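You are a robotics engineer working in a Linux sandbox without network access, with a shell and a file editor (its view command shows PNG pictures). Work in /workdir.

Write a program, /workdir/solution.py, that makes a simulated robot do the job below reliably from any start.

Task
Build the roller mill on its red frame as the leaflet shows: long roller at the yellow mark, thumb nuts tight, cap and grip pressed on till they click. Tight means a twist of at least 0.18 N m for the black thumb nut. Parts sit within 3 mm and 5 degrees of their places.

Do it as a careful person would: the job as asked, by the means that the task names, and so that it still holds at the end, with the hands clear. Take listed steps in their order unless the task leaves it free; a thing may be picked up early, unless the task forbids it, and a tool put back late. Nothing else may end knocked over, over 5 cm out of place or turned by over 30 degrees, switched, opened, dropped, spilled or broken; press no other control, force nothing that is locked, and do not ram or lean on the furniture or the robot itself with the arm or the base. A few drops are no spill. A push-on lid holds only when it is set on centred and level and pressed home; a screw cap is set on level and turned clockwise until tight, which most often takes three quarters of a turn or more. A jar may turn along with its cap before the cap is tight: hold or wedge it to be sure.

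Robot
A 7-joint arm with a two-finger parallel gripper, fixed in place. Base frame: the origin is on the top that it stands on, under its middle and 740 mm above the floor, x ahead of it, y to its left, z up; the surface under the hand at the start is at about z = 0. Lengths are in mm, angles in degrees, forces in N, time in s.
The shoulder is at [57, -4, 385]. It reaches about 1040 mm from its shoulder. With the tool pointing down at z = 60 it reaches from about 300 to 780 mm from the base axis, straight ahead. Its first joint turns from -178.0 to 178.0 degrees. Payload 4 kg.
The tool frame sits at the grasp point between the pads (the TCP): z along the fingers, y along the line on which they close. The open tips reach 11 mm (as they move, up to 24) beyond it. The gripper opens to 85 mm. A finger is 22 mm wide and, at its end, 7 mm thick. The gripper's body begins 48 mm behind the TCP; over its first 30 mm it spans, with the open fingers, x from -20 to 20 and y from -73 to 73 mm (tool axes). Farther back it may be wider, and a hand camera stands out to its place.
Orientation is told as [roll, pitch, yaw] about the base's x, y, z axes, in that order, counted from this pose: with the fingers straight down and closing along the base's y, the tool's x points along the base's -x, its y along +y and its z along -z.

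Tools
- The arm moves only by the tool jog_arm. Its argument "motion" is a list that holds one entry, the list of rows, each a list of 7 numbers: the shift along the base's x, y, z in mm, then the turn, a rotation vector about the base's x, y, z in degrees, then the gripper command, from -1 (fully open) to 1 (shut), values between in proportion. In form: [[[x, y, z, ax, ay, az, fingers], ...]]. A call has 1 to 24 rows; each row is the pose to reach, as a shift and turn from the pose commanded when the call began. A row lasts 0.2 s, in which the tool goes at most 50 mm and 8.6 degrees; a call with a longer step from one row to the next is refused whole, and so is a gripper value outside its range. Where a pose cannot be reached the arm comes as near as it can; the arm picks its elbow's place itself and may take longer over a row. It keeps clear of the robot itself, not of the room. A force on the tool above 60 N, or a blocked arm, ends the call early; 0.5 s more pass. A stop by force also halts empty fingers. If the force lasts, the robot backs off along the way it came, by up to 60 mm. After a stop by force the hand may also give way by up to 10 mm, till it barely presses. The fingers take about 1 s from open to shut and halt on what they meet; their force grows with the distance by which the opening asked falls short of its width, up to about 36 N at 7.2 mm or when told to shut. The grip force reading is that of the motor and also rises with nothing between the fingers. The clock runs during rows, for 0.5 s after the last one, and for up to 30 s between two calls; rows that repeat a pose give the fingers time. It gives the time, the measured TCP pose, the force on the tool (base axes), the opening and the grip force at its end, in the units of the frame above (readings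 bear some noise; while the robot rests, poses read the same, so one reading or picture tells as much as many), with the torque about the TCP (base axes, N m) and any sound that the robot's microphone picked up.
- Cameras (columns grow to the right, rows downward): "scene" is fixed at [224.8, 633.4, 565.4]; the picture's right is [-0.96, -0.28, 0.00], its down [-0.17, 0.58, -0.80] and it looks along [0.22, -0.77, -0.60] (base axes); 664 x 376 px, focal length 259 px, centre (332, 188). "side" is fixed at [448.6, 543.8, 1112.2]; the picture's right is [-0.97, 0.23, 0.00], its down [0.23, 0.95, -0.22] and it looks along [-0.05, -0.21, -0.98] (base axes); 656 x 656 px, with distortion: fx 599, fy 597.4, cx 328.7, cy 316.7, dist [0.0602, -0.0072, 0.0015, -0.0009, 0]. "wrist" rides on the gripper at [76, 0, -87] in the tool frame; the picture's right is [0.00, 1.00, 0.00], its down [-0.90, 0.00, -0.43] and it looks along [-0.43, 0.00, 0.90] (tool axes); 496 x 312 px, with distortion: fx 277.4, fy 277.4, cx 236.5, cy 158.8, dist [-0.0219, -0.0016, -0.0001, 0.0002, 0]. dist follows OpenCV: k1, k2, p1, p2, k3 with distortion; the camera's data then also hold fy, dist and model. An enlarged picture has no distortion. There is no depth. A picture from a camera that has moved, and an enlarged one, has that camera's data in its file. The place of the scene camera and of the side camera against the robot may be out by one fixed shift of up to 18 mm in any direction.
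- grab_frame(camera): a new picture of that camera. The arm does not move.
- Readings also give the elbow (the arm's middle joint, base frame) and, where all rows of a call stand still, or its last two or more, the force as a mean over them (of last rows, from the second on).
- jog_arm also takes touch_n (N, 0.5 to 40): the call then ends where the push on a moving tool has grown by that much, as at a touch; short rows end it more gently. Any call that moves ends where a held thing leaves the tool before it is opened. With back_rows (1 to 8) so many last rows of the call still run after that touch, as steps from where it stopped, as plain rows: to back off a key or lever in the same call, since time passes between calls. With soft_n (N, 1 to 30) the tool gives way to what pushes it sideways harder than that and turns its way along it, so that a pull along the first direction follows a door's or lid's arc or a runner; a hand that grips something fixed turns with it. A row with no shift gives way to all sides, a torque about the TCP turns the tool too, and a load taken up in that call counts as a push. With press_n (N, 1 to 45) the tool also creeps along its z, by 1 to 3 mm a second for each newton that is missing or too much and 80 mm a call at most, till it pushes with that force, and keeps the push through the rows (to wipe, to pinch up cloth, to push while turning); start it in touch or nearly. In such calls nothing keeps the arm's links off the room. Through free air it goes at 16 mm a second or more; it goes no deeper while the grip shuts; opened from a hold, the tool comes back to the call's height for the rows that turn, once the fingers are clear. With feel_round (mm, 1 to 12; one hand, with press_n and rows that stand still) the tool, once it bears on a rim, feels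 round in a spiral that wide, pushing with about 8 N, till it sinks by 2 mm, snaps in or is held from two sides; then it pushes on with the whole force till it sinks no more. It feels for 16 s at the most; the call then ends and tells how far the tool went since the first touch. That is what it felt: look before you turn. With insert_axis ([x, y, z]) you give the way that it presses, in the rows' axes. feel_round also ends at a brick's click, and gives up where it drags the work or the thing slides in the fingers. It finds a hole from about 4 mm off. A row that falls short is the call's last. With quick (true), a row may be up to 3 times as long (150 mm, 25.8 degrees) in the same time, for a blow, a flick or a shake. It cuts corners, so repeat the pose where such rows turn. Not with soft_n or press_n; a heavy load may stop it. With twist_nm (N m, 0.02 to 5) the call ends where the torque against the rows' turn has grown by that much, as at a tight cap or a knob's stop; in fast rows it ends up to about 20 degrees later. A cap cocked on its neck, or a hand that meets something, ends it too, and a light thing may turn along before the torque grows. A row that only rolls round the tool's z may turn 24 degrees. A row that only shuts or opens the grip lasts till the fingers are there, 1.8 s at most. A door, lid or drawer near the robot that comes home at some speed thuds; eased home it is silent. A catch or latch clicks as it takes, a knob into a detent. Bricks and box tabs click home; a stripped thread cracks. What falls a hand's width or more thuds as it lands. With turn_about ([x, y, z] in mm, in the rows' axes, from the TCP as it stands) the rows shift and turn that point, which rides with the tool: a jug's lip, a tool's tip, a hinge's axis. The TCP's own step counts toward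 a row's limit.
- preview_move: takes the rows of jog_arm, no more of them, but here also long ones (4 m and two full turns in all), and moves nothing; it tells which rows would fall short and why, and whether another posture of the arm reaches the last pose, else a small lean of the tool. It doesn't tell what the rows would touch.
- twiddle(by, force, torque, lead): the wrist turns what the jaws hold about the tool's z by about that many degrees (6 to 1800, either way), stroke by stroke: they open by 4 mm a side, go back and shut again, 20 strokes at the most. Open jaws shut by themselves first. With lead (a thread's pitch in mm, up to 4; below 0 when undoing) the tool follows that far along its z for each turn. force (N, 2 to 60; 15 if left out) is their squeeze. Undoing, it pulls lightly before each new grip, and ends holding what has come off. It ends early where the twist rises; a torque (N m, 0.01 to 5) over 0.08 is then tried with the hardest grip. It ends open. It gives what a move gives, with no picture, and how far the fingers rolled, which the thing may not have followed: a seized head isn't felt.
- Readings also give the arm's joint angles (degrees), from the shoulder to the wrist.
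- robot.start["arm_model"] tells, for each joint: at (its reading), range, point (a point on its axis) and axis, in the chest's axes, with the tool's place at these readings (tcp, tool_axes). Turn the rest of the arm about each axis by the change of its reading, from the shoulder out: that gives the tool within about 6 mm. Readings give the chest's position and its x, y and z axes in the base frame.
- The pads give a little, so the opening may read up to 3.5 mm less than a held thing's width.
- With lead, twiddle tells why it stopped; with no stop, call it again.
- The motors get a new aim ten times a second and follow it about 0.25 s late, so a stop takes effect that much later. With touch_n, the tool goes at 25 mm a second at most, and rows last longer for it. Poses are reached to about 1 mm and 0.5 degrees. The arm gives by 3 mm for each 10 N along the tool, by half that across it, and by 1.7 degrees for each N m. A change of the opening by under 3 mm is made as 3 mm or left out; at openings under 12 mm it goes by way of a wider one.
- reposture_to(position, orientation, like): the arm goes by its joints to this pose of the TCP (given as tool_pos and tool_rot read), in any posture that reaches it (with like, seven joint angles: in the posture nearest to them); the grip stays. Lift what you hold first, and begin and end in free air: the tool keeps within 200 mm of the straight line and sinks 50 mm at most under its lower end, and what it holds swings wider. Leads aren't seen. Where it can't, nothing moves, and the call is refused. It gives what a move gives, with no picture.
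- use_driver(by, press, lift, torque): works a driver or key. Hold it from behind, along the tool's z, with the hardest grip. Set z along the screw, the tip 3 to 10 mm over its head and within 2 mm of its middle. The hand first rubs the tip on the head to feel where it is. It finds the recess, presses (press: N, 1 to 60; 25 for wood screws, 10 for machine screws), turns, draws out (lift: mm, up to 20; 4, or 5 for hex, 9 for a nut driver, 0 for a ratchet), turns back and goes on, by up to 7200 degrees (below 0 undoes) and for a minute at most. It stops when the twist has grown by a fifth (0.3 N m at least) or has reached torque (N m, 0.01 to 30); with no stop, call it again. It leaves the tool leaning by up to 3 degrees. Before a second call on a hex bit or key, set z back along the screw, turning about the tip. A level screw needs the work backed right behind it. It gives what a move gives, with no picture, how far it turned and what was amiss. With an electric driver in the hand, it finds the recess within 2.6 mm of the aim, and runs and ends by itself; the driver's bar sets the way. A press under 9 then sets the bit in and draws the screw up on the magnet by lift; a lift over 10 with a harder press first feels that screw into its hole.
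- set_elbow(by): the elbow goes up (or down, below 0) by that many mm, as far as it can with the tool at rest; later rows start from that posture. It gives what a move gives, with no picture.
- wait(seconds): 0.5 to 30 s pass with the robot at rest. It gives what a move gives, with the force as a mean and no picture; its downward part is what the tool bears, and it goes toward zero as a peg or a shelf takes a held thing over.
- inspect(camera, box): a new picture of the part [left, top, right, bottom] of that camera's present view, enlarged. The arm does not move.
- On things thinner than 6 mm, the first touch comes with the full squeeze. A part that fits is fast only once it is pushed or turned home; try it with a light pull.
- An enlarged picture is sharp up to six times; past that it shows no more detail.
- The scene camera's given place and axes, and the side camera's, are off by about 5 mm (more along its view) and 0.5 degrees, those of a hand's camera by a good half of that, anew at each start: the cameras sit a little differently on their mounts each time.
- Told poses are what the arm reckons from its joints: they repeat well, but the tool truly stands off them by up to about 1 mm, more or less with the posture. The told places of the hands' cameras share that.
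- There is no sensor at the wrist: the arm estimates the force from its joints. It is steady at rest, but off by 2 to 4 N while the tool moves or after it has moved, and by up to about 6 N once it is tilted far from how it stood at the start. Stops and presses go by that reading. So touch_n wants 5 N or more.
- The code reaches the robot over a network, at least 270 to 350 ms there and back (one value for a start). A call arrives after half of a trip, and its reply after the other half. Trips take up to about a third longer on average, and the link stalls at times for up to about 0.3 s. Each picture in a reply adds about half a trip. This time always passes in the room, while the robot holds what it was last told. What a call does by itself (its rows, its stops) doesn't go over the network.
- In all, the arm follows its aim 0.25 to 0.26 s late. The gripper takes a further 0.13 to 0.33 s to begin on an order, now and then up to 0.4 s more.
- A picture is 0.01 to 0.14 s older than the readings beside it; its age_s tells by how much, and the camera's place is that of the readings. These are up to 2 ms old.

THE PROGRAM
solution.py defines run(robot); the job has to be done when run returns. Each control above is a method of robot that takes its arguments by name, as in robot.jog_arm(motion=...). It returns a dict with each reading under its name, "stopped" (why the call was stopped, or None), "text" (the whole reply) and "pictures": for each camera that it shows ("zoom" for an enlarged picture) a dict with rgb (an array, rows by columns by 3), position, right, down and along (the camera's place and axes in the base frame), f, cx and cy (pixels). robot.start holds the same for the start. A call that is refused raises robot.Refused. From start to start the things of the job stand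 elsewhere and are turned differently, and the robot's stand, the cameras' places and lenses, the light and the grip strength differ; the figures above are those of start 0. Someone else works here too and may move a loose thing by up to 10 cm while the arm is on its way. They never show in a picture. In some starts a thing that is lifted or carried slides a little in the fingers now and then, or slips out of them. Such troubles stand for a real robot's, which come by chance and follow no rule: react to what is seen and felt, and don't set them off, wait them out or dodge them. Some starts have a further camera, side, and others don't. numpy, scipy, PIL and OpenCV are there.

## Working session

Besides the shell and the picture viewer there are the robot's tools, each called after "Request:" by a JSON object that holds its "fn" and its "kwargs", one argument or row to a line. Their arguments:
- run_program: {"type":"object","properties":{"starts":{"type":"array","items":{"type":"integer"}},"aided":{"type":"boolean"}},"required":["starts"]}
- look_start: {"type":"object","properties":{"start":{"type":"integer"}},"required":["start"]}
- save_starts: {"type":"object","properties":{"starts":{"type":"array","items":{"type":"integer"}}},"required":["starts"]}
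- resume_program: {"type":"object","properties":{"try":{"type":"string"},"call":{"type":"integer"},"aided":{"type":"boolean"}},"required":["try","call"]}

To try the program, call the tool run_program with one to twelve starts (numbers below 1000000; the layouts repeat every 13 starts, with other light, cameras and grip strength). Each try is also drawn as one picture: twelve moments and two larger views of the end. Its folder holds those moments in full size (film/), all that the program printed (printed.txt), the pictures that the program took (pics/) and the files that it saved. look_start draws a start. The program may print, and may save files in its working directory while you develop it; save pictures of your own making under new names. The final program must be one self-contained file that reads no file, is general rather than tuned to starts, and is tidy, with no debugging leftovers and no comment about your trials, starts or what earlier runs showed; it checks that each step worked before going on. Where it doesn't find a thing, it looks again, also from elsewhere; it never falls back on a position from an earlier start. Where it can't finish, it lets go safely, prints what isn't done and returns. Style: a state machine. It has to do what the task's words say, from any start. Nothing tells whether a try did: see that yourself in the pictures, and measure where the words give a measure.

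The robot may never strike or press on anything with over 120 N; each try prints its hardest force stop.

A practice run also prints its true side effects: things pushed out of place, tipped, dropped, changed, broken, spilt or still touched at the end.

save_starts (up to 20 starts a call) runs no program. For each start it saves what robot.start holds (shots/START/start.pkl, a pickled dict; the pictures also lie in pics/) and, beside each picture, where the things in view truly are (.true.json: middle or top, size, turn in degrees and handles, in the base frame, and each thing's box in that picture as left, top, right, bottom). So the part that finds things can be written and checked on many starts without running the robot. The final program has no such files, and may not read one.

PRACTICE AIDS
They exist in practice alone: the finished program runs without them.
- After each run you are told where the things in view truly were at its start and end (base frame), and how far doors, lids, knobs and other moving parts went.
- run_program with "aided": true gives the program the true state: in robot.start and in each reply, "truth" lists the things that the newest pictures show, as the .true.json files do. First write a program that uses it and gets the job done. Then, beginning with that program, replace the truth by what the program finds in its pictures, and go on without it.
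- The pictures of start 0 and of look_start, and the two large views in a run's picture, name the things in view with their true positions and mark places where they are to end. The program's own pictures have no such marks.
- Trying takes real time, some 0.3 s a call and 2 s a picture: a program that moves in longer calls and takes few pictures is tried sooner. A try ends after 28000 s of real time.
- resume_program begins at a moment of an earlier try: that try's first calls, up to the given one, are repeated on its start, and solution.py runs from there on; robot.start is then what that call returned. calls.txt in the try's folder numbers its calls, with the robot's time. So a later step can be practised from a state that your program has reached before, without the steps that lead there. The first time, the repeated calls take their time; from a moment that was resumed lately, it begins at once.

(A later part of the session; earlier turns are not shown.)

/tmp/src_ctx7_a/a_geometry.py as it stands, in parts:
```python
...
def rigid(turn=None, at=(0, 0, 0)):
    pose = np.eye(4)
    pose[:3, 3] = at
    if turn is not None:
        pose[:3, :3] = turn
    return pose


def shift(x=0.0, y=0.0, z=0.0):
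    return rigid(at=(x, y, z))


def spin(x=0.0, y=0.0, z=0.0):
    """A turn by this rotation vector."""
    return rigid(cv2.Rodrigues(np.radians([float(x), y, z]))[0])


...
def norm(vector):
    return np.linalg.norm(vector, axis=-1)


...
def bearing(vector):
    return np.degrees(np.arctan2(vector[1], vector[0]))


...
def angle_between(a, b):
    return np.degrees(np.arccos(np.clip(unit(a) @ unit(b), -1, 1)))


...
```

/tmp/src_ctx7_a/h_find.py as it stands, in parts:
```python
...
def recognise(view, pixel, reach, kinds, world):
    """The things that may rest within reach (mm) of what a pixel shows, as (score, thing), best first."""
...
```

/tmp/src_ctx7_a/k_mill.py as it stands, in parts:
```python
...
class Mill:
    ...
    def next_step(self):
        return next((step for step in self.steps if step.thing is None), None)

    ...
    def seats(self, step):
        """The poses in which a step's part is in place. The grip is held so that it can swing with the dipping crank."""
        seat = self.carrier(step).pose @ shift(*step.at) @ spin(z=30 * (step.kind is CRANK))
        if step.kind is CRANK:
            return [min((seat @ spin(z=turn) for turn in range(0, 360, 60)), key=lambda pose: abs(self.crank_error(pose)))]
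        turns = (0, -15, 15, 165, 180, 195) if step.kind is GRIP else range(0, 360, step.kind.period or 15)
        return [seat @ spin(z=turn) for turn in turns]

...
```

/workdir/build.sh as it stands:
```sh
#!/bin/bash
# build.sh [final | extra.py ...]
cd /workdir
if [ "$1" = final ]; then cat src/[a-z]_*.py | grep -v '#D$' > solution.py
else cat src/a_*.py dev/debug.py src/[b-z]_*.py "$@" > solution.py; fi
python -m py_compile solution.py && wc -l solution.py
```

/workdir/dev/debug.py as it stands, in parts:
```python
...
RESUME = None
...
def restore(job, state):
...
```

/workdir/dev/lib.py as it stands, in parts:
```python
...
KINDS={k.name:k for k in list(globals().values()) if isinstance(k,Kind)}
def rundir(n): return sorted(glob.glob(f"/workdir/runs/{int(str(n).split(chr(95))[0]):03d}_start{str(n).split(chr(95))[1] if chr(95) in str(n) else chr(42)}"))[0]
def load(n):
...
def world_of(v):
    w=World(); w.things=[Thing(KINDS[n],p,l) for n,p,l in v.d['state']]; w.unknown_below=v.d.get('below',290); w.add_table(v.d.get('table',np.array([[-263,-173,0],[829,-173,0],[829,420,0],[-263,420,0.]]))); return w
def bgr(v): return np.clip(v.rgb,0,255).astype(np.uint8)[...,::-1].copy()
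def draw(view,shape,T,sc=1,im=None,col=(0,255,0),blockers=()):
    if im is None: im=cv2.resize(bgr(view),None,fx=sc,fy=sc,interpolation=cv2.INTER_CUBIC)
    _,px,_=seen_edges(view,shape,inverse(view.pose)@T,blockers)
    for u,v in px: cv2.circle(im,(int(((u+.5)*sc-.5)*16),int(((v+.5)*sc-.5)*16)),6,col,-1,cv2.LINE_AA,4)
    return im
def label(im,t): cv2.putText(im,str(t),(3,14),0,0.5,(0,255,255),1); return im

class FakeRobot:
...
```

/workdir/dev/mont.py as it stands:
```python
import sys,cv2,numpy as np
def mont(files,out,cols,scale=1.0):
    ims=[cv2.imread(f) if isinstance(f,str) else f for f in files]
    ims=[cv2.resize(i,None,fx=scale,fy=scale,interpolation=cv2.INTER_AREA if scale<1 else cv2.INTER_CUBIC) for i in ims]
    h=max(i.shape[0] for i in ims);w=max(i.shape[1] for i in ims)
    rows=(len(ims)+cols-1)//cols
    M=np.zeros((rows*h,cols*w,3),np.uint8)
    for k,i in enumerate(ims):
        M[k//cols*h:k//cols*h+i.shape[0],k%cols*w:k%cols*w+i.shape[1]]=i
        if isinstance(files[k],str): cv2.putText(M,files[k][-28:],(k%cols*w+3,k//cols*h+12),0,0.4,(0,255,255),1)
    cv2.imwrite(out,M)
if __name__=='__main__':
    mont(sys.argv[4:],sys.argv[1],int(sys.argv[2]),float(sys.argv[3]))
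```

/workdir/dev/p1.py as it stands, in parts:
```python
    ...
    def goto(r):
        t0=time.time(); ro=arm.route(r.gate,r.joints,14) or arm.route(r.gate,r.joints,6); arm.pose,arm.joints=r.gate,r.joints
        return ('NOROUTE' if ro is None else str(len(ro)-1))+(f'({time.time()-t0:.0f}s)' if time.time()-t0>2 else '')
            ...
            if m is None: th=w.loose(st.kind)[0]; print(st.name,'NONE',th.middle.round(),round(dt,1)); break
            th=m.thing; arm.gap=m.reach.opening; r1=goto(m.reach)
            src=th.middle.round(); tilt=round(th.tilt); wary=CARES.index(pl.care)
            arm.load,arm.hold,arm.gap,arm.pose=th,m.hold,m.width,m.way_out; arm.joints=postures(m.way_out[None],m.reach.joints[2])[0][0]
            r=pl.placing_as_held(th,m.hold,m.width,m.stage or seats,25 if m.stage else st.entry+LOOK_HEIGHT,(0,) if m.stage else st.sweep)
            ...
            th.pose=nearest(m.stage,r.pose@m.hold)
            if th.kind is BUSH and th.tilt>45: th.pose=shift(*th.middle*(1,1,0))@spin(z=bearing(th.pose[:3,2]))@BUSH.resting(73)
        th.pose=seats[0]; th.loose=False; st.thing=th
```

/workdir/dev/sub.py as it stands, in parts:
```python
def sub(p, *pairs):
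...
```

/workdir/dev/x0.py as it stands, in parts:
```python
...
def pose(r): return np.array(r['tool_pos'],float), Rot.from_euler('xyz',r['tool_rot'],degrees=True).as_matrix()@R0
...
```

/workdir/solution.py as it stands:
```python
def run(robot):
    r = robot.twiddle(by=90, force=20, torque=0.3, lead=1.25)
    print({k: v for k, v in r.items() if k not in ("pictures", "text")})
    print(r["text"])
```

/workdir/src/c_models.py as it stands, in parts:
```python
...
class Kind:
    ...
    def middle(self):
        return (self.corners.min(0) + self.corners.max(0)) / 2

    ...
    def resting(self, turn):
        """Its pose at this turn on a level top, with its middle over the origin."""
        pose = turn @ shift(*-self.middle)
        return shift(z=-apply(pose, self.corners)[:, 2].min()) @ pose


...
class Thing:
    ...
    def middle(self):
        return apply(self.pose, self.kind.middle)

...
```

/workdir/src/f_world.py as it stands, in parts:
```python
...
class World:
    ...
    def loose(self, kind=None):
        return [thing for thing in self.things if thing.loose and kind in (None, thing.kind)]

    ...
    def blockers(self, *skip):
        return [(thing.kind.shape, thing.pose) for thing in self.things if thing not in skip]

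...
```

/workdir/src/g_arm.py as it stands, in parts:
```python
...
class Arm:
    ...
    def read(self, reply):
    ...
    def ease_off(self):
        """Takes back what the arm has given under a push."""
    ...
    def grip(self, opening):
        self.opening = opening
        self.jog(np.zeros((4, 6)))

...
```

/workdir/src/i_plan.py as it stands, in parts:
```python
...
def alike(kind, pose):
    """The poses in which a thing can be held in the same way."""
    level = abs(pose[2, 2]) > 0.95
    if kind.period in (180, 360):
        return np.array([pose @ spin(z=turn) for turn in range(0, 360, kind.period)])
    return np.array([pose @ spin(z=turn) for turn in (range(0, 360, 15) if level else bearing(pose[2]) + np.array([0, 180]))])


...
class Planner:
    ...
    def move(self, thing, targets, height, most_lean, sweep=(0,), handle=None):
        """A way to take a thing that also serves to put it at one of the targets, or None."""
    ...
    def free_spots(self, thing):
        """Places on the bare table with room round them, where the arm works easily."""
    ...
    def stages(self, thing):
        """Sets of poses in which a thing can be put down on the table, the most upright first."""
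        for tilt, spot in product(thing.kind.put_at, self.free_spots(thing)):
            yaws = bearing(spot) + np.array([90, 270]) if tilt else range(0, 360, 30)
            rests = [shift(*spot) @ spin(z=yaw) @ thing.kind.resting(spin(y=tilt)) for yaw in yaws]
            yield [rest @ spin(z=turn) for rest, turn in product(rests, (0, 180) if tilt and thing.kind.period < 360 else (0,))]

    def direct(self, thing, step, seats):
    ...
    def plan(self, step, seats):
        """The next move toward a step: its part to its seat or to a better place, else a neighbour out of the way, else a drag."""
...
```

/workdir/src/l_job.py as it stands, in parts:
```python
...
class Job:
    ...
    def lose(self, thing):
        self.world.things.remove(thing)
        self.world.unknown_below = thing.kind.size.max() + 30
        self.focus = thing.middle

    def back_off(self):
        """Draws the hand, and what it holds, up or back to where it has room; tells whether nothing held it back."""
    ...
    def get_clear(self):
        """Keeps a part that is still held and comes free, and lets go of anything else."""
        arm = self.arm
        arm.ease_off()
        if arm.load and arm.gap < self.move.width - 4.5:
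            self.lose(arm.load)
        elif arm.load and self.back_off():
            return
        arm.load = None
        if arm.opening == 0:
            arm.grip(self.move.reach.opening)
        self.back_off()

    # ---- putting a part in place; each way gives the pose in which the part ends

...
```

```bash
cd /workdir && export OMP_NUM_THREADS=1 && cat dev/sub.py && python - <<'EOF'
exec(open('dev/sub.py').read())
sub('l_', ('''        arm.ease_off()
        if arm.load and arm.gap < self.move.width - 4.5:
            self.lose(arm.load)
        elif arm.load and self.back_off():
            return
        arm.load = None
        if arm.opening == 0:
            arm.grip(self.move.reach.opening)
        self.back_off()
''','''        arm.ease_off()
        if arm.load and arm.load.loose:
            if arm.gap < self.move.width - 4.5:
                self.lose(arm.load)
            elif self.back_off():
                return
        arm.load = None
        if arm.opening == 0 and arm.gap > 2:
            arm.grip(arm.gap + 10)
        self.back_off()
'''))
EOF
./build.sh
sed -i 's/BUSH.resting(73)/BUSH.resting(spin(y=73))/' dev/p1.py
cat > dev/y7.py <<'EOF'
# y7.py RUN "[views]" "[x,y,z]" kindname : recognise in these views and draw the best
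exec(open('dev/lib.py').read())
V=load(sys.argv[1]); at=np.array(eval(sys.argv[3]),float); kinds=[KINDS[k] for k in sys.argv[4].split(',')]; ims=[]
for i in eval(sys.argv[2]):
    v=V[i]; w=world_of(v); w.things=[t for t in w.things if not (t.loose and norm(t.middle-at)<25)]
    f=recognise(v,at,float(os.environ.get('R',15)),kinds,w)
    print(i,[(x.thing.kind.name,round(x.thing.tilt),round(float(x.score),2),x.thing.middle.round(1).tolist(),round(bearing(x.thing.pose[:3,2]))) for x in f[:3]])
    ims.append(label(draw(v,f[0].thing.kind.shape,f[0].thing.pose,blockers=w.blockers()) if f else bgr(v),i))
mont(ims,'view/a.png',3)
EOF
time python dev/y7.py 29_26 "[143,148,155,157,159,162]" "[569,59,10]" bush
```

```text
def sub(p, *pairs):
    import glob
    p=glob.glob('/workdir/src/'+p+'*')[0]
    s=open(p).read()
    for a,b in pairs:
        assert s.count(a)==1, (p, a[:70], s.count(a))
        s=s.replace(a,b)
    open(p,'w').write(s)
2330 solution.py
143 [('bush', 90, 0.6, [568.3, 60.4, 11.0], -84), ('bush', 90, 0.48, [568.3, 60.5, 11.0], -87), ('bush', 90, 0.26, [567.6, 61.2, 11.0], -175)]
148 [('bush', 90, 0.59, [569.1, 60.6, 10.8], -83), ('bush', 90, 0.52, [569.2, 60.8, 11.0], -87), ('bush', 90, 0.29, [571.2, 61.4, 11.0], -70)]
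155 [('bush', 90, 0.6, [568.4, 60.3, 10.9], -84), ('bush', 90, 0.44, [567.9, 60.4, 11.0], -89), ('bush', 73, 0.36, [569.2, 57.8, 10.0], -94)]
157 [('bush', 90, 0.59, [568.0, 61.0, 11.0], -84), ('bush', 90, 0.4, [567.4, 61.0, 11.0], -89), ('bush', 73, 0.38, [568.6, 58.3, 10.1], -92)]
159 [('bush', 90, 0.57, [568.4, 61.1, 10.9], -84), ('bush', 90, 0.45, [568.1, 61.3, 11.0], -88), ('bush', 73, 0.35, [568.9, 58.7, 10.1], -90)]
162 [('bush', 90, 0.65, [569.2, 60.8, 11.0], -84), ('bush', 73, 0.27, [567.0, 60.5, 10.0], -176), ('bush', 73, 0.26, [566.6, 61.5, 10.1], 175)]
real	0m4.563s
user	0m4.272s
sys	0m0.237s
```

```bash
cd /workdir && export OMP_NUM_THREADS=1 && cat > dev/z1.py <<'EOF'
# z1.py RUN : plan at each PLAN mark in which the run found no plan
exec(open('dev/lib.py').read())
import time
def marks(n):
    M=[]
    with open(rundir(n)+'/marks.pkl','rb') as f:
        while True:
            try: M.append(pickle.load(f))
            except EOFError: return M
def setup(d,s):
    rb=FakeRobot(pickle.load(open(f'/workdir/shots/{s if s<17 else s%13}/start.pkl','rb')))
    job=Job(rb); global RESUME; RESUME=d; restore(job,None); RESUME=None
    job.arm.pose=d['hand']; job.arm.joints=d['joints']; job.arm.gap=d['gap']
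    return job
if __name__=='__main__' and len(sys.argv)>1 and sys.argv[0].endswith('z1.py'):
  name=sys.argv[1]; M=marks(name); s=int(name.split('_')[1])
  idx=eval(sys.argv[2]) if len(sys.argv)>2 else [i for i,d in enumerate(M[:-1]) if d['state']=='PLAN' and M[i+1]['state'] in('RECOVER','FINISH')][:3]
  for i in idx:
    job=setup(M[i],s); st=job.mill.next_step(); t0=time.time()
    print(i,st.name,[(t.middle.round(1),round(t.tilt)) for t in job.world.loose(st.kind)])
    m=job.planner.plan(st,job.mill.seats(st))
    if m is None: print('  NONE',round(time.time()-t0,1)); continue
    print('  ',m.thing.kind.name,'drag' if m.hold is None else 'stage' if m.stage else 'direct',m.reach.pose[:3,3],'lean',round(angle_between(m.reach.pose[:3,2],-UP)),'out',(m.way_out-m.reach.pose)[:3,3],round(time.time()-t0,1),'s')
EOF
python dev/z1.py 29_18; python dev/z1.py 29_20
```

```text
23 cheek panel at the other side [(array([ 562.7, -134.1,    2.6]), 90)]
   cheek panel drag [ 562.72 -134.12   29.05] lean 0 out [-14.14 -14.14   0.  ] 26.9 s
26 cheek panel at the other side [(array([ 561. , -134.4,    2.6]), 90)]
   cheek panel drag [ 560.96 -134.42   29.05] lean 0 out [-14.14 -14.14   0.  ] 19.5 s
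29 cheek panel at the other side [(array([ 562.4, -133.9,    2.6]), 90)]
   cheek panel drag [ 562.45 -133.9    29.07] lean 0 out [-14.14 -14.14   0.  ] 20.6 s
51 short roller [(array([589.6,  97.6,  16.2]), 90)]
   short roller drag [589.63  97.63  56.5 ] lean 0 out [80.  0.  0.] 19.4 s
```

```bash
cd /workdir && export OMP_NUM_THREADS=1 && ls runs | tr '\n' ' ' && (timeout 550 python -u dev/p1.py 29_14,29_16,29_26 > /tmp/p1a.txt 2>&1 &) ; timeout 550 python -u dev/p1.py 29_22,29_18,29_20 > /tmp/p1b.txt 2>&1; sleep 5; cat /tmp/p1a.txt /tmp/p1b.txt
```

```text
002_start1 003_start0 004_start8 005_start7 006_start8 007_start8 009_start8 010_start8 011_start8 012_start0 013_start1 013_start10 013_start11 013_start12 013_start2 013_start21 013_start3 013_start4 013_start5 013_start6 013_start7 013_start9 014_start0 014_start10 014_start3 014_start6 015_start8 016_start8 017_start8 018_start8 019_start8 020_start8 021_start1 021_start2 021_start4 021_start7 022_start1 023_start1 024_start1 025_start1 026_start1 027_start1 028_start13 028_start15 028_start17 028_start19 029_start14 029_start16 029_start18 029_start20 029_start22 029_start26 030_start0 == start 14
cheek panel at the other cheek  [733. 220.  65.] 0  lean 22 -> 22 drop 0 wary 0 1s legs 1 2
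bearing plate            bearin [249. 102.   7.] 0  lean 30 -> 30 drop 0 wary 0 2s legs 1 2
crank                    crank [174. 250.  18.] 0 stage lean 30 -> 30 drop 0 wary 1 4s legs 1 1
grip                     grip [-54. 379.  11.] 90 stage lean 7 -> 8 drop 0 wary 1 3s legs 1 1
grip                     grip [171. 384.  11.] 90 stage lean 38 -> 52 drop 0 wary 1 0s legs 2 1
== start 16
grip                     grip [114. 227.  11.] 90 stage lean 37 -> 38 drop 0 wary 1 2s legs 2 1
grip                     grip [144. 395.  11.] 90 stage lean 30 -> 60 drop 0 wary 1 0s legs 2 3
== start 26
upper bush on the short  bush [415.  63.   9.] 180 stage lean 52 -> 38 drop 4 wary 1 2s legs 2 1
upper bush on the short  bush [567.  60.  10.] 73 stage lean 13 -> 60 drop 0 wary 1 3s legs 2 3
gear on the short roller gear [149.  95.  10.] 0 stage lean 37 -> 38 drop 0 wary 1 2s legs 1 2
== start 22
short roller             short  [520.  33.  16.] 90 stage lean 30 -> 60 drop 0 wary 1 2s legs 2 2
bearing plate            bearin [231. -15.   6.] 0  lean 30 -> 30 drop 0 wary 0 2s legs 2 2
crank                    crank [152. 132.  18.] 0 stage lean 60 -> 60 drop 0 wary 1 3s legs 2 3
grip                     grip [ 15. 311.  11.] 90 stage lean 45 -> 45 drop 0 wary 1 1s legs 1 3
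== start 18
bearing plate            bearin [218. 152.   6.] 0  lean 30 -> 30 drop 0 wary 0 0s legs 1 2
upper bush on the short  bush [ 813. -150.    9.] 0  lean 15 -> 15 drop 4 wary 1 4s legs 1 1
grip                     grip [367. 277.  11.] 90 stage lean 38 -> 52 drop 0 wary 1 0s legs 1 3
== start 20
bush at the other side   bush [774. 460.   9.] 0  lean 23 -> 22 drop 4 wary 1 1s legs 2 2
upper bush on the long r bush [365. 373.   9.] 180 stage lean 52 -> 38 drop 4 wary 1 2s legs 2 3
upper bush on the long r bush [611. 152.  10.] 73  lean 50 -> 22 drop 4 wary 1 2s legs 3 1
Traceback (most recent call last):
ValueError: not enough values to unpack (expected 2, got 0)

During handling of the above exception, another exception occurred:

Traceback (most recent call last):
  File "/workdir/dev/p1.py", line 27, in <module>
    r=pl.placing_as_held(th,m.hold,m.width,m.stage or seats,25 if m.stage else st.entry+LOOK_HEIGHT,(0,) if m.stage else st.sweep)
  File "/workdir/src/i_plan.py", line 162, in placing_as_held
    reach = self.placing(thing, hold, width, targets, height, sweep)
  File "/workdir/src/i_plan.py", line 141, in placing
    poses = np.array(targets) @ inverse(hold)
                                ~~~~~~~^^^^^^
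  File "/workdir/src/a_geometry.py", line 44, in inverse
    return np.linalg.inv(pose)
           ~~~~~~~~~~~~~^^^^^^
numpy.linalg.LinAlgError: 0-dimensional array given. Array must be at least two-dimensional
```

```bash
cd /workdir && export OMP_NUM_THREADS=1 && python - <<'EOF'
s=open('dev/p1.py').read()
s=s.replace("            th=m.thing; arm.gap=m.reach.opening; r1=goto(m.reach)\n","            th=m.thing; arm.gap=m.reach.opening; r1=goto(m.reach)\n            if m.hold is None: print(st.name,'DRAG',th.middle.round(),round(th.tilt),(m.way_out-m.reach.pose)[:3,3],f'{dt:.0f}s',r1); th.pose=shift(*(m.way_out-m.reach.pose)[:3,3])@th.pose; continue\n")
open('dev/p1.py','w').write(s)
EOF
timeout 550 python -u dev/p1.py 29_20
```

```text
== start 20
bush at the other side   bush [774. 460.   9.] 0  lean 23 -> 22 drop 4 wary 1 1s legs 2 2
upper bush on the long r bush [365. 373.   9.] 180 stage lean 52 -> 38 drop 4 wary 1 3s legs 2 3
upper bush on the long r bush [611. 152.  10.] 73  lean 50 -> 22 drop 4 wary 1 3s legs 3 1
upper bush on the short roller DRAG [537. 294.   9.] 180 [-20.71  77.27   0.  ] 2s 2
upper bush on the short  bush [516. 371.   9.] 180 stage lean 60 -> 30 drop 4 wary 1 0s legs 1 2
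upper bush on the short  bush [611. 152.  10.] 73 stage lean 20 -> 52 drop 0 wary 1 2s legs 2 3
grip                     grip [-129.  350.   11.] 90 stage lean 7 -> 8 drop 0 wary 1 4s legs 1 1
grip                     grip [ 58. 416.  11.] 90 stage lean 38 -> 52 drop 0 wary 1 0s legs 2 3(2s)
```

```bash
cd /workdir && export OMP_NUM_THREADS=1 && python - <<'EOF'
exec(open('dev/sub.py').read())
sub('i_', ('''        """Sets of poses in which a thing can be put down on the table, the most upright first."""
        for tilt, spot in product(thing.kind.put_at, self.free_spots(thing)):
            yaws = bearing(spot) + np.array([90, 270]) if tilt else range(0, 360, 30)
            rests = [shift(*spot) @ spin(z=yaw) @ thing.kind.resting(spin(y=tilt)) for yaw in yaws]
            yield [rest @ spin(z=turn) for rest, turn in product(rests, (0, 180) if tilt and thing.kind.period < 360 else (0,))]
''','''        """Sets of poses in which a thing can be put down on the table: the most upright first, and last as it is now."""
        kind, spots = thing.kind, self.free_spots(thing)
        for tilt, spot in product(kind.put_at, spots):
            yaws = bearing(spot) + np.array([90, 270]) if tilt else range(0, 360, 30)
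            rests = [shift(*spot) @ spin(z=yaw) @ kind.resting(spin(y=tilt)) for yaw in yaws]
            yield [rest @ spin(z=turn) for rest, turn in product(rests, (0, 180) if tilt and kind.period < 360 else (0,))]
        for spot in spots if all(abs(tilt - thing.tilt) > 10 for tilt in kind.put_at) else ():
            yield [shift(*spot) @ spin(z=yaw) @ kind.resting(rigid(pose[:3, :3]))
                   for yaw, pose in product(range(0, 360, 30), alike(kind, thing.pose)[:2])]
'''))
EOF
timeout 550 python -u dev/p1.py 29_20; ./build.sh
```

```text
== start 20
bush at the other side   bush [774. 460.   9.] 0  lean 23 -> 22 drop 4 wary 1 1s legs 2 2
upper bush on the long r bush [365. 373.   9.] 180 stage lean 52 -> 38 drop 4 wary 1 3s legs 2 3
upper bush on the long r bush [611. 152.  10.] 73  lean 50 -> 22 drop 4 wary 1 3s legs 3 1
upper bush on the short  bush [537. 294.   9.] 180 stage lean 0 -> 0 drop 0 wary 1 3s legs 2 2
upper bush on the short  bush [611. 152.  10.] 73 stage lean 20 -> 52 drop 0 wary 1 2s legs 1 3
grip                     grip [-129.  350.   11.] 90 stage lean 7 -> 8 drop 0 wary 1 4s legs 1 1
grip                     grip [ 58. 416.  11.] 90 stage lean 38 -> 52 drop 0 wary 1 0s legs 2 3(2s)
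2334 solution.py
```

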